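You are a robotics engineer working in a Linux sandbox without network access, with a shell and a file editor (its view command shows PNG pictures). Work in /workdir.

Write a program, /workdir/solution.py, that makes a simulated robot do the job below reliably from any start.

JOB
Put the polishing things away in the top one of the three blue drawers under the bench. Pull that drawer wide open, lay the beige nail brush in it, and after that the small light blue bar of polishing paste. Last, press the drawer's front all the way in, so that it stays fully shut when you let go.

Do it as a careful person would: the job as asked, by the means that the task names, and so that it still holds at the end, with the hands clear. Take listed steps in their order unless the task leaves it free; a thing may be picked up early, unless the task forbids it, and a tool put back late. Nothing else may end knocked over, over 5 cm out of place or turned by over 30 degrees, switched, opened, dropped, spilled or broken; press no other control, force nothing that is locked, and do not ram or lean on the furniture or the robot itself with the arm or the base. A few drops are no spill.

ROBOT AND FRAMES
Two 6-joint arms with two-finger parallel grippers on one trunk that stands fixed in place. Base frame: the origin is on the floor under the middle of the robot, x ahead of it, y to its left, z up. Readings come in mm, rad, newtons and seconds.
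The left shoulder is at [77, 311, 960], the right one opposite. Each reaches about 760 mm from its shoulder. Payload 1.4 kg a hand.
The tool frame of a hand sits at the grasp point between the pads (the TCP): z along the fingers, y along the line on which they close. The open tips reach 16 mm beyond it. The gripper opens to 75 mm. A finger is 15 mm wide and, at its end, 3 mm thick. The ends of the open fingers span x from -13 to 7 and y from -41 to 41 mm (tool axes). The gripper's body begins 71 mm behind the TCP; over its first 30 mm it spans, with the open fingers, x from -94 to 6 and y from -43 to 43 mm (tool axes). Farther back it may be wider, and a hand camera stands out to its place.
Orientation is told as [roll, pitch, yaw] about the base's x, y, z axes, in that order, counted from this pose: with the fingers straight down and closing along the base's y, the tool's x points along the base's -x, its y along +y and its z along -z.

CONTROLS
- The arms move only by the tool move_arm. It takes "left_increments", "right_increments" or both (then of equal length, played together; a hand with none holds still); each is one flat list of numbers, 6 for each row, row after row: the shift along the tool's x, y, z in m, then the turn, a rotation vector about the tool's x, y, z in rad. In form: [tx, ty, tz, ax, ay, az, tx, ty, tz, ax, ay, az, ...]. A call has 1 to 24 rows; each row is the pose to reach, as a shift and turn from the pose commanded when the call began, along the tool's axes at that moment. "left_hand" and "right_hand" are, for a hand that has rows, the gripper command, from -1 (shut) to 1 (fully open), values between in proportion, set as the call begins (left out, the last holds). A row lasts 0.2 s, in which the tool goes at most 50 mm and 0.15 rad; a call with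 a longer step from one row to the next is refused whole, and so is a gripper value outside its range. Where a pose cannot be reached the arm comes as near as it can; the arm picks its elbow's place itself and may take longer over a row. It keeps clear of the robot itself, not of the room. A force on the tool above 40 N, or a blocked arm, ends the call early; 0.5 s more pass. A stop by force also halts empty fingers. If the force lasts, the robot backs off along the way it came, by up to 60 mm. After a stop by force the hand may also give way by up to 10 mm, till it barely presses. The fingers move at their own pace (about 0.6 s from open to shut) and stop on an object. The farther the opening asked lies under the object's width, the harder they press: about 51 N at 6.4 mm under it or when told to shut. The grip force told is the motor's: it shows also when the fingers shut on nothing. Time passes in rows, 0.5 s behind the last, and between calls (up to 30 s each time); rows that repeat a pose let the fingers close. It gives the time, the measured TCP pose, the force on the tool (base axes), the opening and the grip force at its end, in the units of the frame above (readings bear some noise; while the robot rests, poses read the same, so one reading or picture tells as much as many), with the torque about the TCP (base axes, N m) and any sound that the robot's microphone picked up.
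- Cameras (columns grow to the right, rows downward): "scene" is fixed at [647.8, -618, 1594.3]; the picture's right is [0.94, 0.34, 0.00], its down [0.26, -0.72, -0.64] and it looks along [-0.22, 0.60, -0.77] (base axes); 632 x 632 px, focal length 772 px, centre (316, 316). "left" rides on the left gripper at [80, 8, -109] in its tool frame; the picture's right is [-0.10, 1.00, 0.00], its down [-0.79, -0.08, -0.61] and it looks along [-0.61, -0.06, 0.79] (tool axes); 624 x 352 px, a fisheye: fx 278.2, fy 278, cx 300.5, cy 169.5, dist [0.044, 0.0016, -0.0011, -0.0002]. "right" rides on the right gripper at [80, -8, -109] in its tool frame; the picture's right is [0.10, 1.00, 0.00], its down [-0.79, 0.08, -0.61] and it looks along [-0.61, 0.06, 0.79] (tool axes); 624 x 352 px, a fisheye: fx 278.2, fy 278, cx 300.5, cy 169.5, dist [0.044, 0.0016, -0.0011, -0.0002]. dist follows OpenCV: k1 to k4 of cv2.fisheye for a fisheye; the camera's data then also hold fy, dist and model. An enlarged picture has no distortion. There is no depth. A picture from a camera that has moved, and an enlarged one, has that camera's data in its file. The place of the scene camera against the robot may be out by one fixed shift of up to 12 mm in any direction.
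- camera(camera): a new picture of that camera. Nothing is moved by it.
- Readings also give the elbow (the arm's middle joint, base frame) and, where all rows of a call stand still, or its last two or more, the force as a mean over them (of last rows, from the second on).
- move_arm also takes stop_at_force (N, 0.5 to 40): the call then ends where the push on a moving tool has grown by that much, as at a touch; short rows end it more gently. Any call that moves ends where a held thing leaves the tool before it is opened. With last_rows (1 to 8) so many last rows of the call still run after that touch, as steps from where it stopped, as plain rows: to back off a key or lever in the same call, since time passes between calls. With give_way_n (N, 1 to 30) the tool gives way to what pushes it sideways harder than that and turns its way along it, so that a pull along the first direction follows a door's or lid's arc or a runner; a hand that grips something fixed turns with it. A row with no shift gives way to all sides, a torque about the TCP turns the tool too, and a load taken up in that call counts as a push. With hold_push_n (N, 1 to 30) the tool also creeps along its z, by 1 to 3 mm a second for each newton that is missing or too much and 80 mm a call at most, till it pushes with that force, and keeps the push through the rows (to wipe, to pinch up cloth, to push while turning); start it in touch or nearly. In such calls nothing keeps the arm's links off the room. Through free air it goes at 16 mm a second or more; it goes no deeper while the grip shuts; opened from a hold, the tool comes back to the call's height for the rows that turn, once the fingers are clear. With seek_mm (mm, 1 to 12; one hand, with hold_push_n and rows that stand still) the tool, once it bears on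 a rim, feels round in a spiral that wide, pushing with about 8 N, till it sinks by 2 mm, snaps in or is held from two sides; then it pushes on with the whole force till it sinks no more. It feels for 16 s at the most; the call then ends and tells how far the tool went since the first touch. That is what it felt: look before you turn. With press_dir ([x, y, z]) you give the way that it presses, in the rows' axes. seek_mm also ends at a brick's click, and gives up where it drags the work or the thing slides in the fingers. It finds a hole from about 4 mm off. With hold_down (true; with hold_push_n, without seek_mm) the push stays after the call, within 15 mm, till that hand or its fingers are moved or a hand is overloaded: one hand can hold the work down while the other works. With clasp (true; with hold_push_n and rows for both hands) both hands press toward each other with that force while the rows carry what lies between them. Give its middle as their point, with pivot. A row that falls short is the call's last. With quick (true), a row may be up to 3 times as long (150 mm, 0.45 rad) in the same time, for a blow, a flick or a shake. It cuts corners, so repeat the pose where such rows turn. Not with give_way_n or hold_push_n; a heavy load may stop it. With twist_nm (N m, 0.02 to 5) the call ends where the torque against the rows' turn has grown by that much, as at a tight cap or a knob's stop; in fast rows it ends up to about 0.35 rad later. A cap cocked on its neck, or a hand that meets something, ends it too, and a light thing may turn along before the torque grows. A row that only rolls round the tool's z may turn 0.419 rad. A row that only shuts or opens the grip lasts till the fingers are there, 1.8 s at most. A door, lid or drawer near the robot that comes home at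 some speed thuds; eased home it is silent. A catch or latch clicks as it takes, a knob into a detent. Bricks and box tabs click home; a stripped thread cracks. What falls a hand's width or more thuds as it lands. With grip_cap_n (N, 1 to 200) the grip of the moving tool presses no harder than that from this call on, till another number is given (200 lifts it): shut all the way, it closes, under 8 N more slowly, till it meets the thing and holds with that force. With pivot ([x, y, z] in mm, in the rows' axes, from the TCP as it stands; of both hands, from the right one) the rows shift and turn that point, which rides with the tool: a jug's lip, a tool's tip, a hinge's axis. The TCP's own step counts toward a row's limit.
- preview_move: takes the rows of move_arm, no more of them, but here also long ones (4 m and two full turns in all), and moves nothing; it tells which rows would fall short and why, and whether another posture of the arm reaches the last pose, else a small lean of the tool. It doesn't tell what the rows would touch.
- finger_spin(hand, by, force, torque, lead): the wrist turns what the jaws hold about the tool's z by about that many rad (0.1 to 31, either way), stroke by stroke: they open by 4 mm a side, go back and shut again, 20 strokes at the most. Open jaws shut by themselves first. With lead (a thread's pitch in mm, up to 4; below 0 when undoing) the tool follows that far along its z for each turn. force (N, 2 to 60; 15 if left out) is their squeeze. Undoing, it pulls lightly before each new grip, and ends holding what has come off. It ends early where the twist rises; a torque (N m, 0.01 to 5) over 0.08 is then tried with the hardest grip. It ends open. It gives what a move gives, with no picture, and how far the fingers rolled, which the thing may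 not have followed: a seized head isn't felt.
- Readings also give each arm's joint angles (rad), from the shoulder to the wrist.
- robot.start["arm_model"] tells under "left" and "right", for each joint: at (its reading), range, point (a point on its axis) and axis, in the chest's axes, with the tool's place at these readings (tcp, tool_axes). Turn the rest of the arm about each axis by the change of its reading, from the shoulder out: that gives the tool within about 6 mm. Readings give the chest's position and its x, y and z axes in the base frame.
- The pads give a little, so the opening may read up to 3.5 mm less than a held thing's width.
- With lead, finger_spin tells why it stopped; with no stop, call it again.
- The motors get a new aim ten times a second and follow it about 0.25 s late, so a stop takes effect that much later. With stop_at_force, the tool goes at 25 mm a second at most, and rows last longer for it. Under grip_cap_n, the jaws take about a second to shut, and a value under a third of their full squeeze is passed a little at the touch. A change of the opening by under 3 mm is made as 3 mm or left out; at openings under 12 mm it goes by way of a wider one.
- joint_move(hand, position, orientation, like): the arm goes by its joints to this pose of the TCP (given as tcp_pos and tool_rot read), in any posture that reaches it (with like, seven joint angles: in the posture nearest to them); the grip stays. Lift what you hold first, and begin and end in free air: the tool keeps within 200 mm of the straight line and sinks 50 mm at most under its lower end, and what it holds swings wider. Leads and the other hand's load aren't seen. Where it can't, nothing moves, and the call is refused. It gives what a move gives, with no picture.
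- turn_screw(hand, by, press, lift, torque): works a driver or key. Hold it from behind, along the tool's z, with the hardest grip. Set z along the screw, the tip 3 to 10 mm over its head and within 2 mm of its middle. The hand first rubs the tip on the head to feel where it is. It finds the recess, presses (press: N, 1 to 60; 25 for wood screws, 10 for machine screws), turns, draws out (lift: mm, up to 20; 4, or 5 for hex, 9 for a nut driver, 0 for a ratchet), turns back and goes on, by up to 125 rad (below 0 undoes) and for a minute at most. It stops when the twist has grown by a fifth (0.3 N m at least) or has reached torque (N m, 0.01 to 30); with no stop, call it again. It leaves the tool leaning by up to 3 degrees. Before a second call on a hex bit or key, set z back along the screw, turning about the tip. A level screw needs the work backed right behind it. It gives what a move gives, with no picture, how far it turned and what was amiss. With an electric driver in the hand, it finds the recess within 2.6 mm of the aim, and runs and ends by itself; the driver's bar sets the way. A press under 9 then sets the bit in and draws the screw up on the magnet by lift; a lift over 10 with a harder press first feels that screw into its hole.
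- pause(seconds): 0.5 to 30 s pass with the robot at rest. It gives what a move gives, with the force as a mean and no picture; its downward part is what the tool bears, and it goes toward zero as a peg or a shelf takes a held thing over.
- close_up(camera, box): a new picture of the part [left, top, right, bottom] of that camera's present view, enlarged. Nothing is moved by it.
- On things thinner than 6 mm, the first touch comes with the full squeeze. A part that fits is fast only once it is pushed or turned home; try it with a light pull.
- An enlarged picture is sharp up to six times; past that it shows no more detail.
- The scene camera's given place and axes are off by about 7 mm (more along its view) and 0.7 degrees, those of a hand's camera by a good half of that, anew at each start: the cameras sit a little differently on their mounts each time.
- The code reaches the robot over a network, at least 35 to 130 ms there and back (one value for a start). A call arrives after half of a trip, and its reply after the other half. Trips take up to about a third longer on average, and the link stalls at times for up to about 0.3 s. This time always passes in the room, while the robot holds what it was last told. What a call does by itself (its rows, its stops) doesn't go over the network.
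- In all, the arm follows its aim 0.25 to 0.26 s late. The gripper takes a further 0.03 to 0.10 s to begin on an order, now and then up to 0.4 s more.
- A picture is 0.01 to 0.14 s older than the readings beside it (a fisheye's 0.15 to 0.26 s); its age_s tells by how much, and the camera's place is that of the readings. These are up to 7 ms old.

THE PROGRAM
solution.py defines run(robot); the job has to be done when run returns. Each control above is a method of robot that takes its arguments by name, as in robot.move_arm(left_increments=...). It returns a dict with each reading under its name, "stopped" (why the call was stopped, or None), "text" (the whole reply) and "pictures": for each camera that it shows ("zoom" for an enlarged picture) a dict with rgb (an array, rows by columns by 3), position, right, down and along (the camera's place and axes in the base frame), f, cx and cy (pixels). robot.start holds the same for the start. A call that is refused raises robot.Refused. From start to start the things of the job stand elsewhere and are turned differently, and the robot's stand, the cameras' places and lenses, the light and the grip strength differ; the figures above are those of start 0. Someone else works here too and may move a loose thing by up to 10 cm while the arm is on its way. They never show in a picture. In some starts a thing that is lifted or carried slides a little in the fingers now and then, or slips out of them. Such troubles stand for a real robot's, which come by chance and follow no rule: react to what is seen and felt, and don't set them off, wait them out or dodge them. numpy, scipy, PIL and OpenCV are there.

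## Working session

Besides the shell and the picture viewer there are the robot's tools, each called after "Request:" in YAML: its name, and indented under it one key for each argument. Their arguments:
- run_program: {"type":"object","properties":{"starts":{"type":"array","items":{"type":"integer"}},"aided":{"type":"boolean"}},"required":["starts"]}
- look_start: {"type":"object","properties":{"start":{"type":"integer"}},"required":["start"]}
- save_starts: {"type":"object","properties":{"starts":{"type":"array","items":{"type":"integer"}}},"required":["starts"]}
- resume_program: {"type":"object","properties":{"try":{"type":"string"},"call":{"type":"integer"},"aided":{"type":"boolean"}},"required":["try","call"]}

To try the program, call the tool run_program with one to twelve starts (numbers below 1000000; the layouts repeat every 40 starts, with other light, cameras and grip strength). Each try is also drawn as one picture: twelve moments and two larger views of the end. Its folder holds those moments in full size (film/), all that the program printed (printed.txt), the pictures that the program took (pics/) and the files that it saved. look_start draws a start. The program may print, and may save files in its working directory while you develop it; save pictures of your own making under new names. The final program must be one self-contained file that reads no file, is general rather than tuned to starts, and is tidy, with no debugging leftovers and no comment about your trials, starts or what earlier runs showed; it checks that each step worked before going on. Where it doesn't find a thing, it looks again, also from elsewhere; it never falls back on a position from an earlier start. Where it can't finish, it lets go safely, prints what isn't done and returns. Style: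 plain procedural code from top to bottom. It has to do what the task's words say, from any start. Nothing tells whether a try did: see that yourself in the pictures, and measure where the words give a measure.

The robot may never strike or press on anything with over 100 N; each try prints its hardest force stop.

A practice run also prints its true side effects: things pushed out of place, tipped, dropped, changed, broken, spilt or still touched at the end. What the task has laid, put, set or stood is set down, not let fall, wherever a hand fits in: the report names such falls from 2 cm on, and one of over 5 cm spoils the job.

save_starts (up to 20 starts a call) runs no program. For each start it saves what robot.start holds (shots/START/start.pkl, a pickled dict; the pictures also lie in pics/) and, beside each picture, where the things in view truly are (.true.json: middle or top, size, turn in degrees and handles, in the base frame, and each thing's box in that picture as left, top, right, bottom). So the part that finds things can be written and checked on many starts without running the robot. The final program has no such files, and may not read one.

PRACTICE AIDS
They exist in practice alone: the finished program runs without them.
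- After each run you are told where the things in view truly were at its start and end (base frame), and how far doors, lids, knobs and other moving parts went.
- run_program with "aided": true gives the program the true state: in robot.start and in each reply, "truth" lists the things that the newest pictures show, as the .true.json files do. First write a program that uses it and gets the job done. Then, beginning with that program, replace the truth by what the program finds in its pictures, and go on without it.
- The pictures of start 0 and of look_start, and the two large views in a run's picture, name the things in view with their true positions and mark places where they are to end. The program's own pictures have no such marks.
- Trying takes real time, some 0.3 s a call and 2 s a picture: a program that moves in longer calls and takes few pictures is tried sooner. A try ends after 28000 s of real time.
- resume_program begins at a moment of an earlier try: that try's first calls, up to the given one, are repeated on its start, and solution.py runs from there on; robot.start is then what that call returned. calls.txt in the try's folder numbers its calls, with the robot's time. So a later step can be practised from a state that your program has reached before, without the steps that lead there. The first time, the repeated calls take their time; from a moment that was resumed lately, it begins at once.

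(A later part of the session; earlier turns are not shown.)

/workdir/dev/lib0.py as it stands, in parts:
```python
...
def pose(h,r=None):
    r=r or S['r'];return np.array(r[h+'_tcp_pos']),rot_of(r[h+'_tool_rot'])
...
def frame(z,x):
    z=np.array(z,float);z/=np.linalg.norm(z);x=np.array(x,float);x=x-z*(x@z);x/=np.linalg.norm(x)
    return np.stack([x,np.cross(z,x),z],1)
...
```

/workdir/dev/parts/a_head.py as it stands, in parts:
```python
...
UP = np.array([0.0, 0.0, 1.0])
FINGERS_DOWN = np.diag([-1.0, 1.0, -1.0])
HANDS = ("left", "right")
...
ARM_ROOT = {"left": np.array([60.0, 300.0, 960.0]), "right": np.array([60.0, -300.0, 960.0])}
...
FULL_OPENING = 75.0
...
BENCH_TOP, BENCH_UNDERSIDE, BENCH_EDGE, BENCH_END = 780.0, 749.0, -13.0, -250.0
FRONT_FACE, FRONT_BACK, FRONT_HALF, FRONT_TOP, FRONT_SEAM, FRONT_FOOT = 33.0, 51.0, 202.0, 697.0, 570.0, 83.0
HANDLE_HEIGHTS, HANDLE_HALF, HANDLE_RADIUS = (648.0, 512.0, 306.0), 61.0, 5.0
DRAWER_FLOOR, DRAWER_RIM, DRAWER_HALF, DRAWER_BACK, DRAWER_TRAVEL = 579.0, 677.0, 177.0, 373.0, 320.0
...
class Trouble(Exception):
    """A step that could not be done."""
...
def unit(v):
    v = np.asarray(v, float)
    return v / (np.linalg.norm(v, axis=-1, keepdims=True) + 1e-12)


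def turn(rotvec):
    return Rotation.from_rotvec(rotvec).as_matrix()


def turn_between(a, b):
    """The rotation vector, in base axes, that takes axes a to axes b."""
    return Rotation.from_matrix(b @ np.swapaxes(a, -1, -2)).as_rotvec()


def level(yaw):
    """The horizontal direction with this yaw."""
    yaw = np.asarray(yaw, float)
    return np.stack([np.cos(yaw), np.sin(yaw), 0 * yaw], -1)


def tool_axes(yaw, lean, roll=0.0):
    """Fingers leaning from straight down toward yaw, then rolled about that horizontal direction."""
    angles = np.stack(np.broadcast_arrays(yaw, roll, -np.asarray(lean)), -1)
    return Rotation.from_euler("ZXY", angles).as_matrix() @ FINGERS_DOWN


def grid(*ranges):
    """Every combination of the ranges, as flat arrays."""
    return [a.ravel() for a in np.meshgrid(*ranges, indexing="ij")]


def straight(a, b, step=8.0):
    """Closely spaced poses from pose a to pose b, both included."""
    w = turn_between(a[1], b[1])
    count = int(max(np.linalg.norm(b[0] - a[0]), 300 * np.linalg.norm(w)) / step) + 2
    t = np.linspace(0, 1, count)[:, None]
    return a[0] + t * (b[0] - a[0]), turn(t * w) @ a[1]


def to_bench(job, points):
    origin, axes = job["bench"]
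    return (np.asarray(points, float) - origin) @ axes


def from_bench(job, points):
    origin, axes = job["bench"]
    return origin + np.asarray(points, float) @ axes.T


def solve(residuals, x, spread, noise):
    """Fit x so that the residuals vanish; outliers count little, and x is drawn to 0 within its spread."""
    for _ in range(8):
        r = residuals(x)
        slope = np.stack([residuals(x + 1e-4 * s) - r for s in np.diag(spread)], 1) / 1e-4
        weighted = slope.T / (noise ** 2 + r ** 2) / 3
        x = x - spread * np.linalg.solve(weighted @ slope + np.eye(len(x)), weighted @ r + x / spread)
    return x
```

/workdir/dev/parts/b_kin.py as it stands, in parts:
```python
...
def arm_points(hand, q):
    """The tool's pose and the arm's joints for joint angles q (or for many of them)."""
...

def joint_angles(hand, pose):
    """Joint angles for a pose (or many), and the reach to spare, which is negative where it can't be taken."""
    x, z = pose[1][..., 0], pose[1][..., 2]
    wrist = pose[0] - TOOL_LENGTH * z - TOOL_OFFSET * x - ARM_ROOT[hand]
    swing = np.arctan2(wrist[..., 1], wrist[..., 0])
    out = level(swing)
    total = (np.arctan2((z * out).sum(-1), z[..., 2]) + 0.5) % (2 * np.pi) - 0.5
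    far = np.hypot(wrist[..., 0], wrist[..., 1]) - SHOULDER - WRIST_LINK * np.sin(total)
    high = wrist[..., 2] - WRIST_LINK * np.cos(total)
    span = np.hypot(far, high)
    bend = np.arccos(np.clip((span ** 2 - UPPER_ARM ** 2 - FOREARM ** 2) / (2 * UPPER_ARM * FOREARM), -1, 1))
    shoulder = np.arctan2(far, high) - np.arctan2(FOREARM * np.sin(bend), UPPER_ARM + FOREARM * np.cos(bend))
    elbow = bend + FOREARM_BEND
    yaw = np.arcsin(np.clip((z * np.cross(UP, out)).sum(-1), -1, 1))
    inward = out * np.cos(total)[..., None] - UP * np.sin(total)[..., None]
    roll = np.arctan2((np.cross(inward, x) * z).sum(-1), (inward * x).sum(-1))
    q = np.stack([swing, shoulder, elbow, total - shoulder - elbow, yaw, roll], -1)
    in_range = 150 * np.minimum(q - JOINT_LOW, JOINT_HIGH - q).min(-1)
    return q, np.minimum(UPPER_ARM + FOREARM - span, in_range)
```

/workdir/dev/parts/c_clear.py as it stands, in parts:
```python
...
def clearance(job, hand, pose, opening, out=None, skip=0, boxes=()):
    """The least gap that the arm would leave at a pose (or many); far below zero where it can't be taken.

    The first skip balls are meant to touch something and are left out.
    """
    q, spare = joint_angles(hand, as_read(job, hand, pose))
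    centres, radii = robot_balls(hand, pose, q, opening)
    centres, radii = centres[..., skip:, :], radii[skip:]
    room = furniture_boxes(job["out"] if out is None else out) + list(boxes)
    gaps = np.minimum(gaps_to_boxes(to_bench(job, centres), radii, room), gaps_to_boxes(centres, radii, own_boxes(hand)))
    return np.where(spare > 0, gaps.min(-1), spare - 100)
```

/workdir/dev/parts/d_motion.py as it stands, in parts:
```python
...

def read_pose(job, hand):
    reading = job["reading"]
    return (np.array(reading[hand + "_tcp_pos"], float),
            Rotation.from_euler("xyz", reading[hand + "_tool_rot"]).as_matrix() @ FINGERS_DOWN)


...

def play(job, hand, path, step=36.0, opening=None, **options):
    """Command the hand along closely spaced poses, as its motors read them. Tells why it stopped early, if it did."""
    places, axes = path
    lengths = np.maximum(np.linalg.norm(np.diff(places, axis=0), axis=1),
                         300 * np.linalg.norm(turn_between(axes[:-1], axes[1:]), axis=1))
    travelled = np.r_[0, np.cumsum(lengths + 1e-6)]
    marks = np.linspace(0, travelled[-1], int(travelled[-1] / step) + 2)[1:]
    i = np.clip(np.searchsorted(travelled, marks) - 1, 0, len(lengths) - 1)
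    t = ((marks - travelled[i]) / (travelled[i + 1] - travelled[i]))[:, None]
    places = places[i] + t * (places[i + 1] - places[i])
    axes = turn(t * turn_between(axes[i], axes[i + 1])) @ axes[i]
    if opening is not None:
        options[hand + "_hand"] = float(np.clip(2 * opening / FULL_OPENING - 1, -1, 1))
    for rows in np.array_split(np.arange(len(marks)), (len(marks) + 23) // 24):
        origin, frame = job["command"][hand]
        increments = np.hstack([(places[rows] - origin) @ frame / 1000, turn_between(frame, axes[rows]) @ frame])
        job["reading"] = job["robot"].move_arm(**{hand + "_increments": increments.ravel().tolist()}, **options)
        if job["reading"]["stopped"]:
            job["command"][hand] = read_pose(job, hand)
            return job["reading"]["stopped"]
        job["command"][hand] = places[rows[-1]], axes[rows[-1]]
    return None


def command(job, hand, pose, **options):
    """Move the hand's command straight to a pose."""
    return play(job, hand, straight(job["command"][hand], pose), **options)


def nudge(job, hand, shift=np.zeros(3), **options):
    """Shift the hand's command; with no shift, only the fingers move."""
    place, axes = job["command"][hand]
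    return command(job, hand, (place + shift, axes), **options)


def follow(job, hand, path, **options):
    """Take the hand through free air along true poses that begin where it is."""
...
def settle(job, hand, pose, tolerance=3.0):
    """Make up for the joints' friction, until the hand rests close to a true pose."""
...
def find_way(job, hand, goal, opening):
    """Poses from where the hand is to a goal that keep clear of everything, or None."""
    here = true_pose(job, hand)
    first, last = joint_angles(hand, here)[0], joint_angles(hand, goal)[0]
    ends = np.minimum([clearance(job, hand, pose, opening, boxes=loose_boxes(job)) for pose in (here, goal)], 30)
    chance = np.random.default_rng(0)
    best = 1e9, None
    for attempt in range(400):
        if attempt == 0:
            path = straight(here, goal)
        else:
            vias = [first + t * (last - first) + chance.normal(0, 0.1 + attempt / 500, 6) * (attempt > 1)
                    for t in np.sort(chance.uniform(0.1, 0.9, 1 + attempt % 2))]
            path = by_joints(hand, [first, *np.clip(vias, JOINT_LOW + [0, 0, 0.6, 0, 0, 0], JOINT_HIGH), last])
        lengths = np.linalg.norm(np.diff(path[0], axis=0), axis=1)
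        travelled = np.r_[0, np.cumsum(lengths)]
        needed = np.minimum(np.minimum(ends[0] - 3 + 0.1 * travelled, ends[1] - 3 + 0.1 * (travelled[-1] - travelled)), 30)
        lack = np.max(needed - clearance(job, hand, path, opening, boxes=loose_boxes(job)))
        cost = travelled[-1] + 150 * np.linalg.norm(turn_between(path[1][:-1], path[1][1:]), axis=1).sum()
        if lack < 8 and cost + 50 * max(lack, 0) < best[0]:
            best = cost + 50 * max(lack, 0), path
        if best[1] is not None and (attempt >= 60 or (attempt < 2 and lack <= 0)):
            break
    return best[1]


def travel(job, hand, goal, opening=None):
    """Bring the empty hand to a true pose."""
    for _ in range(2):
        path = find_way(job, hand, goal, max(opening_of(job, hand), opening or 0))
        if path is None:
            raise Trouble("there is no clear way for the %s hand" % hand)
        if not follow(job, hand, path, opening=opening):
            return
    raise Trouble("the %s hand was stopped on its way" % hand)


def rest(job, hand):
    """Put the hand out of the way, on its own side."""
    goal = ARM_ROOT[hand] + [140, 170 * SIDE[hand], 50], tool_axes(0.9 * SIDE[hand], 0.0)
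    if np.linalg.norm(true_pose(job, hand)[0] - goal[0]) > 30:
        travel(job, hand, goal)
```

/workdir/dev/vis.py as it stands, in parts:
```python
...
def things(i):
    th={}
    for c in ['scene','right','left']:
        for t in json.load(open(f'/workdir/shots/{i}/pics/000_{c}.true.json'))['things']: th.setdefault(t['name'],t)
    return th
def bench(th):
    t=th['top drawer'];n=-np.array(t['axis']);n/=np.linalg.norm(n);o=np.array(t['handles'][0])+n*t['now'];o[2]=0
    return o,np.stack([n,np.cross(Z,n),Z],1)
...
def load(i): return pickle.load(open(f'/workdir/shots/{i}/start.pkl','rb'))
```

```bash
cd /workdir; mkdir -p dev/old; cp -r dev/parts dev/old/parts1
python3 - <<'EOF'
s=open('dev/parts/a_head.py').read()
i=s.index('def solve(')
s=s[:i]+'''def solve(residuals, x, noise):
    """Fit x, whose parts are likely to lie within 1 of zero, so that the residuals vanish. Outliers count little.

    Gives x and its covariance.
    """
    steps = np.eye(len(x))
    for _ in range(8):
        r = residuals(x)
        slope = np.stack([residuals(x + 1e-4 * step) - r for step in steps], 1) / 1e-4
        weighted = slope.T / (noise ** 2 + r ** 2) / 3
        covariance = np.linalg.inv(weighted @ slope + steps)
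        x = x - covariance @ (weighted @ r + x)
    return x, covariance
'''
s=s.replace('''def to_bench(job, points):''','''def to_bench(job, points):''')
open('dev/parts/a_head.py','w').write(s)

s=open('dev/parts/b_kin.py').read()
s=s.replace("def joint_angles(hand, pose):","def joint_angles(hand, pose, offsets=0.0):").replace("yaw, roll], -1)\n    in_range","yaw, roll], -1) - offsets\n    in_range")
s+='''

# An arm's error has 15 parts: the offsets of its three wrist joints, a shift and a turn of the whole arm
# about the cabinet, and a shift and a turn of its camera. The scene camera's error has the last six only.
ARM_ERROR = np.array([0.035, 0.025, 0.05, 12, 12, 6, 0.007, 0.007, 0.015, 1.5, 1.5, 1.5, 0.005, 0.005, 0.005])
SCENE_ERROR = np.array([30, 30, 10, 0.008, 0.008, 0.015])


def as_true(job, hand, pose, error=None):
    """Where the hand truly is when its motors read this pose."""
    error = job["error"][hand] if error is None else error
    place, axes = arm_points(hand, joint_angles(hand, pose)[0] + np.r_[0, 0, 0, error[:3]])[0]
    cabinet, tilt = from_bench(job, FRONT_TOP * UP), turn(error[6:9])
    return cabinet + (place - cabinet) @ tilt.T + error[3:6], tilt @ axes


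def motor_angles(job, hand, pose):
    """The joint angles that the motors read at a true pose (or many), and the reach to spare."""
    error = job["error"][hand]
    cabinet, tilt = from_bench(job, FRONT_TOP * UP), turn(error[6:9])
    return joint_angles(hand, (cabinet + (pose[0] - error[3:6] - cabinet) @ tilt, tilt.T @ pose[1]),
                        np.r_[0, 0, 0, error[:3]])


def as_read(job, hand, pose):
    """The pose that the motors read at a true pose (or many)."""
    return arm_points(hand, motor_angles(job, hand, pose)[0])[0]


def read_pose(job, hand):
    reading = job["reading"]
    return (np.array(reading[hand + "_tcp_pos"], float),
            Rotation.from_euler("xyz", reading[hand + "_tool_rot"]).as_matrix() @ FINGERS_DOWN)


def true_pose(job, hand):
    return as_true(job, hand, read_pose(job, hand))


def opening_of(job, hand):
    return job["reading"][hand + "_gripper_width"]
'''
open('dev/parts/b_kin.py','w').write(s)
s=open('dev/parts/c_clear.py').read()
s=s.replace("joint_angles(hand, as_read(job, hand, pose))","motor_angles(job, hand, pose)")
open('dev/parts/c_clear.py','w').write(s)
s=open('dev/parts/d_motion.py').read()
s=s[:s.index('def read_pose')]+s[s.index('def play('):]
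open('dev/parts/d_motion.py','w').write(s)
EOF
cat > dev/parts/e_vision.py <<'EOF'


# ---------------------------------------------------------------- pictures

def given_camera(picture):
    """The camera's place and axes (right, down, along) as the picture gives them."""
    u, _, v = np.linalg.svd(np.stack([picture["right"], picture["down"], picture["along"]], 1))
    return np.asarray(picture["position"], float), u @ v


def shifted(camera, shift):
    return camera[0] + shift[:3], turn(shift[3:6]) @ camera[1]


def true_camera(job, view, error):
    """Where the camera truly was for a view, if this is its error."""
    if view["eye"] == "scene":
        return shifted(given_camera(view), error)
    place, axes = as_true(job, view["eye"], view["tool"], error)
    mount = shifted(job["mount"][view["eye"]], error[9:] + np.r_[job["mount shift"][view["eye"]], 0, 0, 0])
    return place + axes @ mount[0], axes @ mount[1]


def project(view, camera, points):
    """The pixels that show these points."""
    c = (np.asarray(points, float) - camera[0]) @ camera[1]
    if view.get("model") == "fisheye":
        off_axis = np.hypot(c[..., 0], c[..., 1]) + 1e-9
        angle = np.arctan2(off_axis, c[..., 2])
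        scale = angle * np.polyval([*view["dist"][::-1], 1.0], angle ** 2) / off_axis
    else:
        scale = 1 / np.maximum(c[..., 2], 1.0)
    return [view["cx"], view["cy"]] + np.array([view["f"], view.get("fy", view["f"])]) * scale[..., None] * c[..., :2]


def cast(view, camera, pixels, height):
    """Where the rays of these pixels meet a level plane; rays that miss it end far away."""
    flat = (np.asarray(pixels, float) - [view["cx"], view["cy"]]) / [view["f"], view.get("fy", view["f"])]
    depth = np.ones_like(flat[..., :1])
    if view.get("model") == "fisheye":
        angle = bent = np.linalg.norm(flat, axis=-1, keepdims=True)
        for _ in range(6):
            angle = bent / np.polyval([*view["dist"][::-1], 1.0], angle ** 2)
        flat, depth = unit(flat) * np.sin(angle), np.cos(angle)
    rays = np.concatenate([flat, depth], -1) @ camera[1].T
    return camera[0] + rays * abs(height - camera[0][2]) / np.maximum(-rays[..., 2:], 1e-3)


def sample(image, pixels, outside=np.nan):
    return map_coordinates(image, [pixels[..., 1] - 0.5, pixels[..., 0] - 0.5], order=1, cval=outside)


def colour_cast(colours, grey_pixels):
    """The camera's tint, read off pixels that are known to be grey."""
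    seen = np.stack([sample(colours[..., k], grey_pixels) for k in range(3)], -1)
    seen = seen[np.isfinite(seen).all(1)]
    seen = seen - seen.mean(1, keepdims=True)
    seen = seen[np.abs(seen).max(1) < 0.25]
    return np.median(seen, 0) if len(seen) else np.zeros(3, np.float32)


def finger_points(points, opening):
    """Points given for a shut finger, on both fingers at this opening, in the tool frame."""
    points = np.asarray(points, float) + [0, opening / 2, 0]
    return np.stack([points, points * [1, -1, 1]])


def learn_mount(job, view, opening):
    """Find how a hand's camera sits on its mount, from the fingers' outlines in all its pictures so far."""
    hand = view["eye"]
    place, axes = job["mount"][hand]
    starts = np.array([(7, 1.5, 12), (7, 5.5, -15), (-9, 0, 16), (-32, 0, -14)])
    ends = np.array([(7, 5.5, -15), (7, 22, -53), (-32, 0, -14), (-51, 0, -42)])
    outline = finger_points(starts + np.linspace(0.1, 0.9, 5)[:, None, None] * (ends - starts), opening)
    ahead = finger_points(starts + np.linspace(0.11, 0.91, 5)[:, None, None] * (ends - starts), opening)
    along = unit(project(view, (place, axes), ahead) - project(view, (place, axes), outline)).reshape(-1, 2)
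    shifts = np.stack(grid(np.arange(-8, 8.1, 0.5), np.arange(-8, 8.1, 0.8), np.arange(-14, 14.1, 1.4)), 1) @ axes.T
    pixels = project(view, (place + shifts[:, None], axes), outline.reshape(-1, 3))
    across = 1.2 * along[:, ::-1] * [1, -1]
    edges = sum(np.abs(sample(view[kind], pixels + across, 0) - sample(view[kind], pixels - across, 0))
                for kind in ("light", "blue"))
    job["mount votes"][hand] += np.tanh(edges / 0.3).sum(1)
    job["mount shift"][hand] = shifts[np.argmax(job["mount votes"][hand] - 0.03 * (shifts ** 2).sum(1))]


def hidden_by_gripper(job, view, opening):
    """The pixels of a hand's camera that show its own gripper or lie outside its lens."""
    place, axes = job["mount"][view["eye"]]
    hidden = np.zeros(view["light"].shape, np.uint8)
    tips = finger_points([(7, 0, 14), (-9, 0, 16), (7, 2, 14), (7, 6, -15), (-32, 0, -14)], opening)
    roots = finger_points([(7, 6, -15), (-32, 0, -14), (7, 23, -53), (7, 23, -65), (-62, 0, -60), (7, 0, -65)], opening)
    body = np.stack(grid([7, -94], [-58, 0, 58], [-63, -100]), 1)
    for part in (*tips, *roots, body):
        outline = project(view, (place + job["mount shift"][view["eye"]], axes), part)
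        cv2.fillConvexPoly(hidden, cv2.convexHull(outline.astype(np.int32)), 1)
    hidden = cv2.dilate(hidden, np.ones((9, 9), np.uint8))
    row, column = np.indices(hidden.shape)
    hidden[np.hypot(column - view["cx"], row - view["cy"]) > 1.11 * view["f"]] = 1
    return hidden


def make_view(job, eye, picture):
    """A picture with its log brightness ("light"), its blueness ("blue") and the pixels that are of no use.

    Blueness is about 0.3 on the drawer fronts, 0 on grey things and -1 on the bench's orange edge.
    """
    view = dict(picture, eye=eye)
    camera = given_camera(view)
    colours = np.log(cv2.GaussianBlur(view["rgb"].astype(np.float32), (0, 0), 0.7) + 4)
    if eye == "scene":
        body = np.stack(grid(np.linspace(-60, -28, 5), np.linspace(-15, 15, 5), np.linspace(-170, -80, 10)), 1)
        grey = project(view, camera, np.vstack([p + body @ a.T for p, a in (read_pose(job, h) for h in HANDS)]))
    else:
        axes = camera[1] @ job["mount"][eye][1].T
        view["tool"] = camera[0] - axes @ job["mount"][eye][0], axes
        fingers = finger_points(np.stack(grid([7], [3, 6, 9], np.linspace(-55, -35, 8)), 1), opening_of(job, eye))
        grey = project(view, job["mount"][eye], fingers.reshape(-1, 3))
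    red, green, blue = np.moveaxis(colours - colour_cast(colours, grey), -1, 0)
    view.update(light=(red + green + blue) / 3, blue=(green + blue) / 2 - red, green=green - (red + blue) / 2,
                hidden=np.zeros(red.shape, np.uint8))
    if eye != "scene":
        learn_mount(job, view, opening_of(job, eye))
        view["hidden"] = hidden_by_gripper(job, view, opening_of(job, eye))
    return view


def behind_boxes(eye, points, boxes):
    """Which points are hidden from the eye by one of the boxes (low corner, high corner)."""
    ray = (points - eye + 1e-9)[:, None, None]
    crossings = (np.asarray(boxes, float) - eye) / ray
    enters, leaves = crossings.min(2).max(-1), crossings.max(2).min(-1)
    return ((enters < leaves) & (enters > 0) & (enters < 0.97)).any(1)


# ---------------------------------------------------- seeing the furniture

STRIP, FRONT_LEVEL, FRONT_SIDE, BAR, BAR_END = range(5)


def box_outline(eye, low, high, spacing):
    """Points on a box's outline as seen from the eye: place, direction of the edge and a way into the box."""
    corners, marks = np.array([low, high], float), []
    for along, a, b in ((1, 0, 2), (2, 0, 1)):
        for i, j in ((0, 0), (0, 1), (1, 0), (1, 1)):
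            if ((eye[a] > corners[i, a]) == i) != ((eye[b] > corners[j, b]) == j):
                inward = np.eye(3)[a] * (1 - 2 * i) + np.eye(3)[b] * (1 - 2 * j)
                for t in np.arange(low[along] + spacing / 2, high[along], spacing):
                    place = np.zeros(3)
                    place[[along, a, b]] = t, corners[i, a], corners[j, b]
                    marks.append((place, np.eye(3)[along], inward))
    return marks


def furniture_marks(eye, out):
    """The furniture's edges that can be seen from the eye when the top drawer is so far out.

    Gives, for each mark, its place, its edge's direction, a way to the coloured side, its kind
    and whether it moves with the top drawer.
    """
    x, y, z = np.eye(3)
    strip = (BENCH_EDGE, BENCH_END, BENCH_UNDERSIDE), (BENCH_EDGE + 2, 750, BENCH_TOP - 1)
    marks = [(*m, STRIP, False) for m in box_outline(eye, *strip, 18) if m[1][1]]
    for top in (True, False):
        low = (FRONT_FACE - out * top, -FRONT_HALF, FRONT_SEAM if top else FRONT_FOOT)
        high = (FRONT_BACK - out if top and out > 20 else low[0] + 6, FRONT_HALF, FRONT_TOP if top else FRONT_SEAM)
        marks += [(*m, FRONT_LEVEL if m[1][1] else FRONT_SIDE, top) for m in box_outline(eye, low, high, 14)
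                  if m[0][2] != FRONT_SEAM or (top and out > 150)]
    for height in HANDLE_HEIGHTS:
        top = height == HANDLE_HEIGHTS[0]
        middle = height * z - out * top * x
        marks += [(middle + t * y, y, z, BAR, top) for t in np.linspace(-48, 48, 14)]
        marks += [(middle + s * HANDLE_HALF * y + t * z, z, s * y, BAR_END, top) for s in (-1, 1) for t in (-1, 0, 1)]
    marks = [np.array(column) for column in zip(*marks)]
    solids = [((BENCH_EDGE + 4, BENCH_END, BENCH_UNDERSIDE + 3), (700, 1000, BENCH_TOP - 3)),
              ((FRONT_FACE - out + 4, -DRAWER_HALF, FRONT_SEAM + 3), (400, DRAWER_HALF, DRAWER_RIM))]
    seen = ~behind_boxes(eye, marks[0], solids)
    return [column[seen] for column in marks]


def find_marks(job, view, camera, marks, reach):
    """Search across each mark for its edge.

    Gives which were found, where, the directions of the searches, and which marks were in view.
    """
    place, along, inward, kind = marks[:4]
    pixel = project(view, camera, from_bench(job, place))
    tangent = unit(project(view, camera, from_bench(job, place + along)) - pixel)
    inside = unit(project(view, camera, from_bench(job, place + inward)) - pixel)
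    across = tangent[:, ::-1] * [1, -1]
    across *= np.sign((across * inside).sum(1, keepdims=True))
    across[kind == BAR_END] = inside[kind == BAR_END]
    steps = np.arange(-reach, reach + 0.1, 0.5)

    def profile(offset, image=view["blue"], outside=np.nan):
        return sample(image, pixel[:, None] + across[:, None] * (steps + offset)[..., None], outside)

    within, beyond = (profile(0.5) + profile(1.5)) / 2, (profile(-0.5) + profile(-1.5)) / 2
    radius = HANDLE_RADIUS * view["f"] / np.linalg.norm(from_bench(job, place) - camera[0], axis=1, keepdims=True)
    core = np.maximum(radius - 1, 0)
    grey_bar = np.minimum(profile(radius + 1) - profile(core), profile(-radius - 1) - profile(-core)) / 0.16
    score = np.select([kind[:, None] == STRIP, kind[:, None] == BAR],
                      [(beyond - within) / 0.7 * (within < -0.4), grey_bar * (profile(0) > -0.25)],
                      (within - beyond) / 0.22 * (within > 0.12) * (beyond > -0.4))
    free = profile(0, view["hidden"], 1) == 0
    score = np.nan_to_num(score) * free
    best = np.argmax(np.minimum(score, 1.0) * (1 - 0.3 * np.abs(steps) / reach) + 0.2 * score, 1)
    found = (score[np.arange(len(best)), best] > 0.4) & (np.abs(steps[best]) < reach)
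    return found, pixel + across * steps[best][:, None], across, free[:, len(steps) // 2]


def line_up(job, view, camera, spread, out, out_spread):
    """Fit the camera and the top drawer's travel so that the furniture's edges lie on those of the view.

    The fit has seven parts: spread turns the first six into the camera's shift, out_spread the last into travel.
    Gives the fit, its covariance, and the marks in view: their kinds, whether they move and whether they agree.
    """
    def pixels(x, places, moving):
        places = places - np.outer(moving, [out_spread * x[6], 0, 0])
        return project(view, shifted(camera, spread @ x[:6]), from_bench(job, places))

    x = np.zeros(7)
    handle = np.array([[-out, 0, HANDLE_HEIGHTS[0]]])
    doubt = np.linalg.norm([pixels(step, handle, [1]) - pixels(x, handle, [1]) for step in np.eye(7)])
    every = (STRIP, FRONT_LEVEL, FRONT_SIDE, BAR, BAR_END)
    for share, kinds in ((1.6, every[:3]), (1.0, every[:3]), (0.6, every[:4]), (1.0, (STRIP, FRONT_LEVEL, BAR, BAR_END)),
                         (0.3, every), (0.0, every)):
        reach = round(np.clip(share * doubt, 4, 45))
        moved = shifted(camera, spread @ x[:6])
        marks = furniture_marks(to_bench(job, moved[0]), out + out_spread * x[6])
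        found, pixel, across, in_view = find_marks(job, view, moved, marks, reach)
        places, kind, moving = marks[0] + np.outer(marks[4], [out_spread * x[6], 0, 0]), marks[3], marks[4]
        used = found & np.isin(kind, kinds)
        x, covariance = solve(lambda v: ((pixels(v, places, moving) - pixel) * across).sum(1)[used], x, max(reach / 5, 0.8))
    agrees = found & (np.abs(((pixels(x, places, moving) - pixel) * across).sum(1)) < 1.5)
    return x, covariance, kind[in_view], moving[in_view], agrees[in_view]


def locate(job, view, out_spread=0.5):
    """Find the view's true camera by the furniture, and learn the errors of its arm from that.

    Notes in the view whether that worked ("located") and how far out the top drawer was seen ("out", or None).
    """
    eye = view["eye"]
    error, doubt = job["error"][eye], job["doubt"][eye]
    camera = true_camera(job, view, error)
    others = [true_camera(job, view, error + 1e-5 * step) for step in np.eye(len(error))]
    slope = np.array([np.r_[place - camera[0], turn_between(camera[1], axes)] for place, axes in others]).T / 1e-5
    spread = np.linalg.cholesky(slope @ doubt @ slope.T + np.diag([1.7, 1.7, 1.7, 0.006, 0.006, 0.006]) ** 2)
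    x, covariance, kind, moving, agrees = line_up(job, view, camera, spread, job["out"], out_spread)
    view.update(camera=camera, out=None, located=agrees.sum() >= max(30, 0.55 * len(agrees)) and x @ x < 45)
    view["dbg"] = x @ x, agrees.sum(), len(agrees), agrees[moving].sum(), moving.sum(), out_spread * covariance[6, 6] ** .5
    if view["located"]:
        gain = doubt @ slope.T @ np.linalg.inv(spread).T
        job["error"][eye] = error + gain @ x[:6]
        job["doubt"][eye] = doubt - gain @ (np.eye(6) - covariance[:6, :6]) @ gain.T
        view["camera"] = shifted(camera, spread @ x[:6])
        if agrees[moving].sum() >= max(12, 0.5 * moving.sum()):
            view["out"] = job["out"] + out_spread * x[6]
    return view


def look(job, eye, out_spread=0.5):
    """Take a picture and locate it."""
    return locate(job, make_view(job, eye, job["robot"].camera(camera=eye)["pictures"][eye]), out_spread)


def guess_bench(view):
    """The bench frame, roughly: a long thin orange edge with a blue cabinet under it."""
    camera = given_camera(view)
    orange = (view["blue"] < -0.55).astype(np.uint8)
    orange -= cv2.morphologyEx(orange, cv2.MORPH_OPEN, np.ones((31, 31), np.uint8))
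    front = ((view["blue"] > 0.15) & (view["blue"] < 0.6)).astype(np.float32)
    points = cast(view, camera, np.argwhere(orange)[:, ::-1] + 0.5, (BENCH_TOP + BENCH_UNDERSIDE) / 2)
    points = points[np.hypot(points[:, 0], points[:, 1]) < 1300]
    yaws, bins = np.radians(np.arange(-100, 100, 0.5)), np.arange(200, 1000, 5.0)
    votes = np.array([np.histogram(points @ level(yaw), bins)[0] for yaw in yaws], np.float32)
    votes = cv2.GaussianBlur(votes, (0, 0), 1.5)
    side, height = grid(np.arange(-FRONT_HALF - 100, FRONT_HALF + 100, 12.0), np.arange(120.0, FRONT_TOP, 25.0))
    face = np.stack([0 * side + FRONT_FACE, side, height], 1)
    edge = np.array([(BENCH_EDGE, y, BENCH_TOP - 15) for y in np.arange(BENCH_END - 100, BENCH_END + 100, 4.0)])
    slab = [((BENCH_EDGE, BENCH_END, BENCH_UNDERSIDE), (700, 1000, BENCH_TOP))]
    near_orange = cv2.dilate(orange, np.ones((5, 5), np.uint8)).astype(np.float32)
    best, most = (0.0, None), votes.max() + 1e-9
    for _ in range(5):
        i, j = np.unravel_index(votes.argmax(), votes.shape)
        axes = turn(yaws[i] * UP)
        for aside in np.arange(-900, 900, 8.0):
            origin = axes @ [bins[j] + 2.5 - BENCH_EDGE, aside, 0]
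            seen = ~behind_boxes((camera[0] - origin) @ axes, face, slab)
            on_face = sample(front, project(view, camera, origin + face @ axes.T), 0) * seen
            on_edge = sample(near_orange, project(view, camera, origin + edge @ axes.T), 0)
            score = on_face @ np.where(np.abs(side) < FRONT_HALF, 1, -1) + 2 * on_edge @ np.sign(edge[:, 1] - BENCH_END)
            if score * votes[i, j] / most > best[0]:
                best = score * votes[i, j] / most, (origin, axes)
        votes[max(i - 12, 0):i + 13, max(j - 12, 0):j + 13] = 0
    return best[1] if best[0] > 20 else None


def new_job(robot):
    """All that the program knows and learns."""
    job = {"robot": robot, "reading": robot.start, "out": 0.0, "things": {}, "command": {}, "mount": {},
           "mount shift": {}, "mount votes": {hand: 0.0 for hand in HANDS},
           "error": {"scene": 0 * SCENE_ERROR}, "doubt": {"scene": np.diag(SCENE_ERROR ** 2)}}
    for hand in HANDS:
        place, axes = job["command"][hand] = read_pose(job, hand)
        camera = given_camera(robot.start["pictures"][hand])
        job["mount"][hand] = (camera[0] - place) @ axes, axes.T @ camera[1]
        job["error"][hand], job["doubt"][hand] = 0 * ARM_ERROR, np.diag(ARM_ERROR ** 2)
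        make_view(job, hand, robot.start["pictures"][hand])
    return job
EOF
cat > dev/env.py <<'EOF'
import sys,time,pickle,glob,os,types;sys.path.insert(0,'/workdir/dev')
import vis,plot
for _f in sorted(glob.glob('/workdir/dev/parts/*.py')): exec(compile(open(_f).read(),_f,'exec'))
np.set_printoptions(precision=1,suppress=True,linewidth=200)
def fake(start): return types.SimpleNamespace(start=start)
EOF
cat > dev/t9.py <<'EOF'
from env import *
post=pickle.load(open('dev/post.pkl','rb'));E=[]
for st in [2,3,15,17,9,42]:
    log,notes=pickle.load(open(f'runs/005_start{st}/log.pkl','rb'))
    job=new_job(fake(log[0]));o,B=vis.bench({t['name']:t for t in log[0]['truth']})
    job['bench']=o+[8,-12,0],turn([0,0,.012])@B
    M={h:[job['mount shift'][h]] for h in HANDS};R={h:[] for h in HANDS}
    for k,e in enumerate(log):
        if 'left_tcp_pos' in e: job['reading']=e
        if e['call']!='camera': continue
        h=e['args']['camera'];t=time.time();v=make_view(job,h,e['pictures'][h]);M[h].append(job['mount shift'][h])
        c0=true_camera(job,v,job['error'][h]);locate(job,v);c=v['camera']
        if not v['located']: print('not',st,k,v['dbg'])
        R[h].append(np.r_[np.linalg.norm(c[0]-c0[0]),np.degrees(np.linalg.norm(turn_between(c[1],c0[1]))),v['dbg'][0]])
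    for h in HANDS: print(st,h,post[st,h]['tool_t'],*[M[h][k] for k in(0,1,2,-1)],round(time.time()-t,2));E.append(R[h])
print(np.sqrt(np.mean(np.array(E)**2,0)).T);print(np.max(E,0).T)
EOF
python3 dev/t9.py
```

```text
2 left [-1.6  1.5  2.2] [-1.9 -0.7  3.8] [-1.9 -0.7  3.8] [-1.9 -0.7  3.8] [-1.9 -0.7  3.8] 0.12
2 right [-0.2  0.3 -1. ] [-3.2  0.3  2.8] [-3.1  0.8  2.8] [-3.1  0.8  2.8] [-3.1  0.8  2.8] 0.12
not 3 13 (np.float64(2.5250341570926738), np.int64(73), 133, np.int64(21), np.int64(29), np.float64(0.4242100480675249))
not 3 30 (np.float64(1.5377380853008846), np.int64(62), 136, np.int64(36), np.int64(58), np.float64(0.48442924008579274))
3 left [ 3.   2.1 -6.6] [ 4.7  2.5 -5. ] [ 4.7  2.5 -5. ] [ 4.7  2.5 -5. ] [ 4.7  2.5 -5. ] 0.12
3 right [-6.  -2.   1.5] [-5.1 -1.5 -0.2] [-5.2 -1.   1.4] [-5.1 -1.5 -0.2] [-5.2 -1.   1.4] 0.12
15 left [ 2.  -1.4 -3.1] [ 0.8 -1.9  0.5] [ 1.7 -1.8 -0.6] [ 0.8 -1.9  0.5] [ 1.  -1.9 -1.1] 0.12
15 right [ 7.3  0.1 -5.6] [ 3.4  2.2 -2.8] [ 3.5  2.7 -2.8] [ 3.5  2.7 -2.8] [ 3.5  2.7 -2.8] 0.12
not 17 9 (np.float64(2.4233337201679994), np.int64(82), 162, np.int64(18), np.int64(27), np.float64(0.40762676355120836))
17 left [-8.   4.9  6. ] [-8.5  3.7  7.9] [-8.8  3.7  9.5] [-8.8  3.7  9.5] [-8.8  3.7  9.5] 0.12
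17 right [-2.8  3.2  6. ] [-3.6  2.9  2.3] [-3.6  2.9  2.3] [-3.6  2.9  2.3] [-3.8  3.4  3.9] 0.12
not 9 13 (np.float64(2.838183163758921), np.int64(77), 161, np.int64(45), np.int64(56), np.float64(0.45925688370175355))
9 left [-2.5  3.8  0.7] [-2.7  3.8  1.7] [-2.7  3.8  1.7] [-2.7  3.8  1.7] [-2.7  3.8  1.7] 0.11
9 right [-2.7  4.5  1.9] [-5.6  6.1  4.1] [-5.6  6.1  4.1] [-5.6  6.1  4.1] [-5.6  6.1  4.1] 0.11
not 42 12 (np.float64(8.766109262695728), np.int64(94), 181, np.int64(35), np.int64(59), np.float64(0.482842918330289))
42 left [ 3.2  4.5 -5.9] [ 2.4  1.7 -3.3] [ 2.2  1.7 -1.7] [ 2.4  1.7 -3.3] [ 2.2  1.7 -1.7] 0.12
42 right [-1.4  0.8  0.7] [-4.8 -0.5  3.4] [-4.7 -0.   3.4] [-4.7 -0.   3.4] [-4.8 -0.5  3.4] 0.12
[[17.5  6.8  3.9  3.7  2.8  2.4  2.4  2.6  2.6  2.9  2.7]
 [ 3.9  1.3  1.   0.6  0.6  0.6  0.5  0.6  0.7  0.6  0.6]
 [ 5.   6.7  5.1  4.9  4.8  4.3  3.1  4.5  4.9  5.3  5.6]]
[[30.6 10.5  6.7  5.6  4.2  4.2  4.8  4.6  3.9  4.1  5.5]
 [ 6.8  1.9  1.8  1.1  0.9  1.   0.9  1.   1.4  1.1  1.2]
 [ 7.8 10.7  9.6  9.3  8.8  8.9  5.3 10.4  8.4 11.9 13. ]]
```

```bash
cd /workdir; python3 - <<'EOF'
s=open('dev/parts/e_vision.py').read()
s=s.replace("max(30, 0.55 * len(agrees))","max(30, 0.4 * len(agrees))")
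s=s.replace("""        learn_mount(job, view, opening_of(job, eye))
""","""        if opening_of(job, eye) > 60 or eye not in job["mount shift"]:
            learn_mount(job, view, opening_of(job, eye))
""")
open('dev/parts/e_vision.py','w').write(s)
s=open('dev/parts/b_kin.py').read()
s=s.replace("12, 12, 6, 0.007","14, 14, 6, 0.007").replace("np.array([30, 30, 10, 0.008, 0.008, 0.015])","np.array([10, 10, 10, 0.01, 0.01, 0.01])")
open('dev/parts/b_kin.py','w').write(s)
s=open('dev/parts/d_motion.py').read()
s=s.replace("first, last = joint_angles(hand, here)[0], joint_angles(hand, goal)[0]","first, last = joint_angles(hand, here)[0], joint_angles(hand, goal)[0]")
s=s.replace('''def rest(job, hand):
    """Put the hand out of the way, on its own side."""
''','''def relax(job, hand):
    """Command the pose that the hand has, so that it presses on nothing."""
    command(job, hand, read_pose(job, hand))


def backed_off(pose, distance):
    """The pose so far back along the fingers."""
    return pose[0] - distance * pose[1][..., 2], pose[1]


def rest(job, hand):
    """Put the hand out of the way, on its own side."""
''')
s=s.replace('''def travel(job, hand, goal, opening=None):
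    """Bring the empty hand to a true pose."""
''','''def travel(job, hand, goal, opening=None):
    """Bring the empty hand to a true pose, with the other one out of the way."""
''')
open('dev/parts/d_motion.py','w').write(s)
EOF
cat > dev/parts/g_drawer.py <<'EOF'


# ------------------------------------------------------------ getting ready

def other(hand):
    return HANDS[1 - HANDS.index(hand)]


def bench_yaw(job):
    return np.arctan2(job["bench"][1][1, 0], job["bench"][1][0, 0])


def viewpoint(job, hand, target, distance, yaw, lean):
    """A pose from which the hand's camera sees the target, as like the wish as there is room for, or None."""
    farther, aside, leans = grid([0.85, 1.0, 1.2, 1.5, 1.9, 2.4], np.arange(-1.6, 1.61, 0.16), np.arange(0.0, 1.11, 0.1))
    axes = tool_axes(yaw + aside, leans)
    ray = axes @ unit([-0.33, 0, 1])
    poses = target - distance * farther[:, None] * ray - axes @ job["mount"][hand][0], axes
    gaps = clearance(job, hand, poses, FULL_OPENING, boxes=loose_boxes(job))
    cost = aside ** 2 + 3 * (leans - lean) ** 2 + 2 * np.log(farther) ** 2 + 0.05 * np.maximum(35 - gaps, 0)
    best = np.argmin(cost + 100 * (gaps < 18) + 100 * (motor_angles(job, hand, poses)[1] < 8))
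    return (poses[0][best], axes[best]) if gaps[best] >= 18 else None


def look_at(job, hand, target, distance, yaw, lean, out_spread=0.5):
    """Take the hand's camera to where it sees the target, and look. Gives None if it can't get there."""
    pose = viewpoint(job, hand, target, distance, yaw, lean)
    if pose is None:
        return None
    rest(job, other(hand))
    travel(job, hand, pose, FULL_OPENING)
    return look(job, hand, out_spread)


def find_bench(job):
    """Find the bench in the scene camera's picture, with the arms out of the way."""
    for _ in range(3):
        view = make_view(job, "scene", job["robot"].camera(camera="scene")["pictures"]["scene"])
        job["bench"] = guess_bench(view)
        if job["bench"] is None:
            continue
        camera, spread = given_camera(view), np.diag([25, 25, 7, 0.006, 0.006, 0.015])
        shift = spread @ line_up(job, view, camera, spread, 0.0, 0.5)[0][:6]
        back = turn(-shift[5] * UP)
        job["bench"] = camera[0] + back @ (job["bench"][0] - camera[0] - shift[:3] * [1, 1, 0]), back @ job["bench"][1]
        locate(job, view)
        print("bench", view["dbg"], view["located"])
        return view
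    raise Trouble("the blue drawers were not found")


def learn_arm(job, hand):
    """Look at the drawers from several sides, to learn where the hand truly is."""
    located = 0
    for aside, lean in ((-0.6, 0.7), (0.6, 0.7), (0.0, 0.35), (0.0, 0.8), (-0.3, 0.5), (0.3, 0.5)):
        view = look_at(job, hand, from_bench(job, HANDLE_HEIGHTS[0] * UP), 290, bench_yaw(job) + aside, lean)
        print("learn", hand, view and (np.array(view["dbg"]), view["located"]))
        located += bool(view and view["located"])
        if located == 3:
            return
    if not located:
        raise Trouble("the %s hand's camera did not find the drawers" % hand)


# --------------------------------------------------------------- the drawer

def slide_poses(job, way, outs):
    """The hand's poses at the drawer's front for these travels of the drawer.

    A way is: where along the front, how high, how far out, the side that the gripper's body lies on,
    its swivel, and its tilt below level with the drawer shut, half out and out.
    """
    aside, height, depth, side, swivel, shut, half, wide = (np.asarray(part, float)[..., None] for part in way)
    t = np.clip(outs / DRAWER_TRAVEL, 0, 1)
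    tilt = shut + (half - shut) * np.minimum(2 * t, 1) + (wide - half) * np.maximum(2 * t - 1, 0)
    angles = np.stack(np.broadcast_arrays(tilt, swivel, side * np.pi / 2), -1)
    axes = job["bench"][1] @ Rotation.from_euler("YZX", angles).as_matrix() @ turn([0, np.pi / 2, 0])
    return from_bench(job, np.stack(np.broadcast_arrays(depth - outs, aside, height), -1)), axes


def plan_slide(job, asides, height, depth, opening):
    """The hand and the way that have most room to move the drawer over its whole travel."""
    ways = np.array(grid(asides, [height], [depth], [-1, 1], np.radians([-30, -15, 0, 15, 30]), np.radians([20, 30, 40]),
                         np.radians([20, 35, 50, 65]), np.radians([35, 50, 65, 80])))
    ways = ways[:, (ways[5] <= ways[6] + 0.1) & (ways[6] <= ways[7])]
    outs = np.linspace(0, DRAWER_TRAVEL + 10, 7)
    places, axes = slide_poses(job, ways, outs)
    best = -np.inf, None, None
    for hand in HANDS:
        gaps = [clearance(job, hand, (places[:, k], axes[:, k]), opening, out, skip=14) for k, out in enumerate(outs)]
        gaps += [clearance(job, hand, backed_off((places[:, k], axes[:, k]), 70), opening, outs[k], skip=14) for k in (0, -1)]
        spare = motor_angles(job, hand, (places, axes))[1].min(1)
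        score = (np.minimum(np.min(gaps, 0), 28) + 0.5 * np.minimum(spare, 25)
                 - 8 * np.abs(ways[4]) - 5 * (ways[7] - ways[5]) - 8 * np.abs(ways[5] - 0.55))
        k = np.argmax(score)
        print("slide", hand, ways[:4, k], np.degrees(ways[4:, k]), "gap", np.min(gaps, 0)[k].round(), "spare", spare[k].round())
        if np.min(gaps, 0)[k] > 0 and score[k] > best[0]:
            best = score[k], hand, ways[:, k]
    if best[1] is None:
        raise Trouble("the top drawer is out of reach")
    return best[1:]


def slide_pose(job, way, out):
    places, axes = slide_poses(job, way, np.array([out]))
    return places[0], axes[0]


def measure_drawer(job, hand):
    """See how far out the top drawer is."""
    for eye in (hand, "scene"):
        view = look(job, eye, 20.0)
        print("measure", eye, view["out"], np.array(view["dbg"]))
    if view["out"] is not None:
        job["out"] = view["out"]


def open_drawer(job):
    """Pull the top drawer all the way out by its handle."""
    hand, way = plan_slide(job, [0.0], HANDLE_HEIGHTS[0], 0.0, 20)
    rest(job, other(hand))
    for attempt in range(4):
        travel(job, hand, backed_off(slide_pose(job, way, job["out"]), 70), FULL_OPENING)
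        view = look(job, hand)
        print("at handle", np.array(view["dbg"]))
        grasp = slide_pose(job, way, job["out"])
        follow(job, hand, straight(true_pose(job, hand), backed_off(grasp, 30)), step=15, opening=36)
        settle(job, hand, backed_off(grasp, 30))
        nudge(job, hand, grasp[0] - true_pose(job, hand)[0], step=10)
        settle(job, hand, grasp)
        nudge(job, hand, opening=0, grip_cap_n=200)
        print("grip", opening_of(job, hand), to_bench(job, true_pose(job, hand)[0]))
        if 6 < opening_of(job, hand) < 14:
            pull = slide_poses(job, way, np.linspace(job["out"], DRAWER_TRAVEL + 15, 60))
            follow(job, hand, pull, step=12)
            job["out"] = min(-to_bench(job, true_pose(job, hand)[0])[0], DRAWER_TRAVEL)
            print("pulled", opening_of(job, hand), to_bench(job, true_pose(job, hand)[0]), job["reading"][hand + "_wrist_force"])
        relax(job, hand)
        nudge(job, hand, opening=28)
        nudge(job, hand, -70 * true_pose(job, hand)[1][:, 2], step=15)
        measure_drawer(job, hand)
        return hand


def shut_drawer(job):
    """Press the top drawer's front all the way in, with the fingertips."""
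    hand, way = plan_slide(job, [-115.0, 115.0], 645.0, FRONT_FACE - 13, 0)
    rest(job, other(hand))
    inward = job["bench"][1][:, 0]
    start = slide_pose(job, way, job["out"] + 25)
    travel(job, hand, backed_off(start, 70), 0)
    follow(job, hand, straight(true_pose(job, hand), start), step=20)
    follow(job, hand, slide_poses(job, way, np.linspace(job["out"] + 25, 40, 60)), step=15)
    print("pushed", to_bench(job, true_pose(job, hand)[0]), job["reading"][hand + "_wrist_force"] @ job["bench"][1])
    follow(job, hand, slide_poses(job, way, np.linspace(40, 10, 10)), step=5)
    for _ in range(14):
        stop = nudge(job, hand, 5 * inward, step=3)
        force = job["reading"][hand + "_wrist_force"] @ job["bench"][1]
        print("press", to_bench(job, true_pose(job, hand)[0]), force, [t["now"] for t in job["reading"]["truth"] if t["name"] == "top drawer"])
        if stop or -force[0] > 30:
            break
    job["out"] = 0.0
    relax(job, hand)
    nudge(job, hand, -60 * true_pose(job, hand)[1][:, 2], step=15)
    measure_drawer(job, hand)
    return hand
EOF
cat > dev/e4.py <<'EOF'

def loose_boxes(job): return [((0,-250,780),(330,600,820))]
def run(robot):
    job=new_job(robot)
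    th={t['name']:t for t in robot.start['truth']}
    find_bench(job)
    for h in HANDS: rest(job,h)
    for h in HANDS: learn_arm(job,h)
    h=open_drawer(job)
    for hh in(h,other(h)):
        look_at(job,hh,from_bench(job,[-110,0,590]),330,bench_yaw(job),.1,20.)
        for n,t in th.items():
            if 'brush' in n or 'paste' in n:
                p=np.array(t['centre']);d=p-ARM_ROOT[hh]
                look_at(job,hh,p,210,np.arctan2(d[1],d[0]),.6)
    rest(job,hh)
    look(job,'scene')
    shut_drawer(job)
EOF
cat > dev/t10.py <<'EOF'
from env import *
exec(open('dev/e4.py').read())
for i in [0,1,2,3,9,15,16,17]:
    s=vis.load(i);r=fake(s);r.camera=lambda camera:s
    job=new_job(r);find_bench(job);o,B=vis.bench(vis.things(i));print(i,o,(job['bench'][0]-o)@B,np.degrees(turn_between(B,job['bench'][1])[2]).round(1))
    t=time.time();h,w=plan_slide(job,[0.],648,0,20);p=slide_pose(job,w,0);print((B.T@p[1]).T.ravel(),time.time()-t);plan_slide(job,[-115,115],645,20,0)
EOF
python3 dev/t10.py
```

```text
bench (np.float64(1.580277815242247), np.int64(226), 262, np.int64(27), np.int64(33), np.float64(0.38978448759724726)) True
0 [646. -12.   0.] [-0.8  1.4  0. ] 0.0Traceback (most recent call last):
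  File "/workdir/dev/t10.py", line 6, in <module>
    t=time.time();h,w=plan_slide(job,[0.],648,0,20);p=slide_pose(job,w,0);print((B.T@p[1]).T.ravel(),time.time()-t);plan_slide(job,[-115,115],645,20,0)
                      ~~~~~~~~~~^^^^^^^^^^^^^^^^^^^
  File "/workdir/dev/parts/g_drawer.py", line 87, in plan_slide
    places, axes = slide_poses(job, ways, outs)
                   ~~~~~~~~~~~^^^^^^^^^^^^^^^^^
  File "/workdir/dev/parts/g_drawer.py", line 77, in slide_poses
    axes = job["bench"][1] @ Rotation.from_euler("YZX", angles).as_matrix() @ turn([0, np.pi / 2, 0])
                             ~~~~~~~~~~~~~~~~~~~^^^^^^^^^^^^^^^
  File "scipy/spatial/transform/_rotation.pyx", line 1428, in scipy.spatial.transform._rotation.Rotation.from_euler
  File "scipy/spatial/transform/_rotation.pyx", line 541, in scipy.spatial.transform._rotation._format_angles
ValueError: Expected `angles` to be at most 2-dimensional with width equal to number of axes specified, got (310, 7, 3) for shape
```

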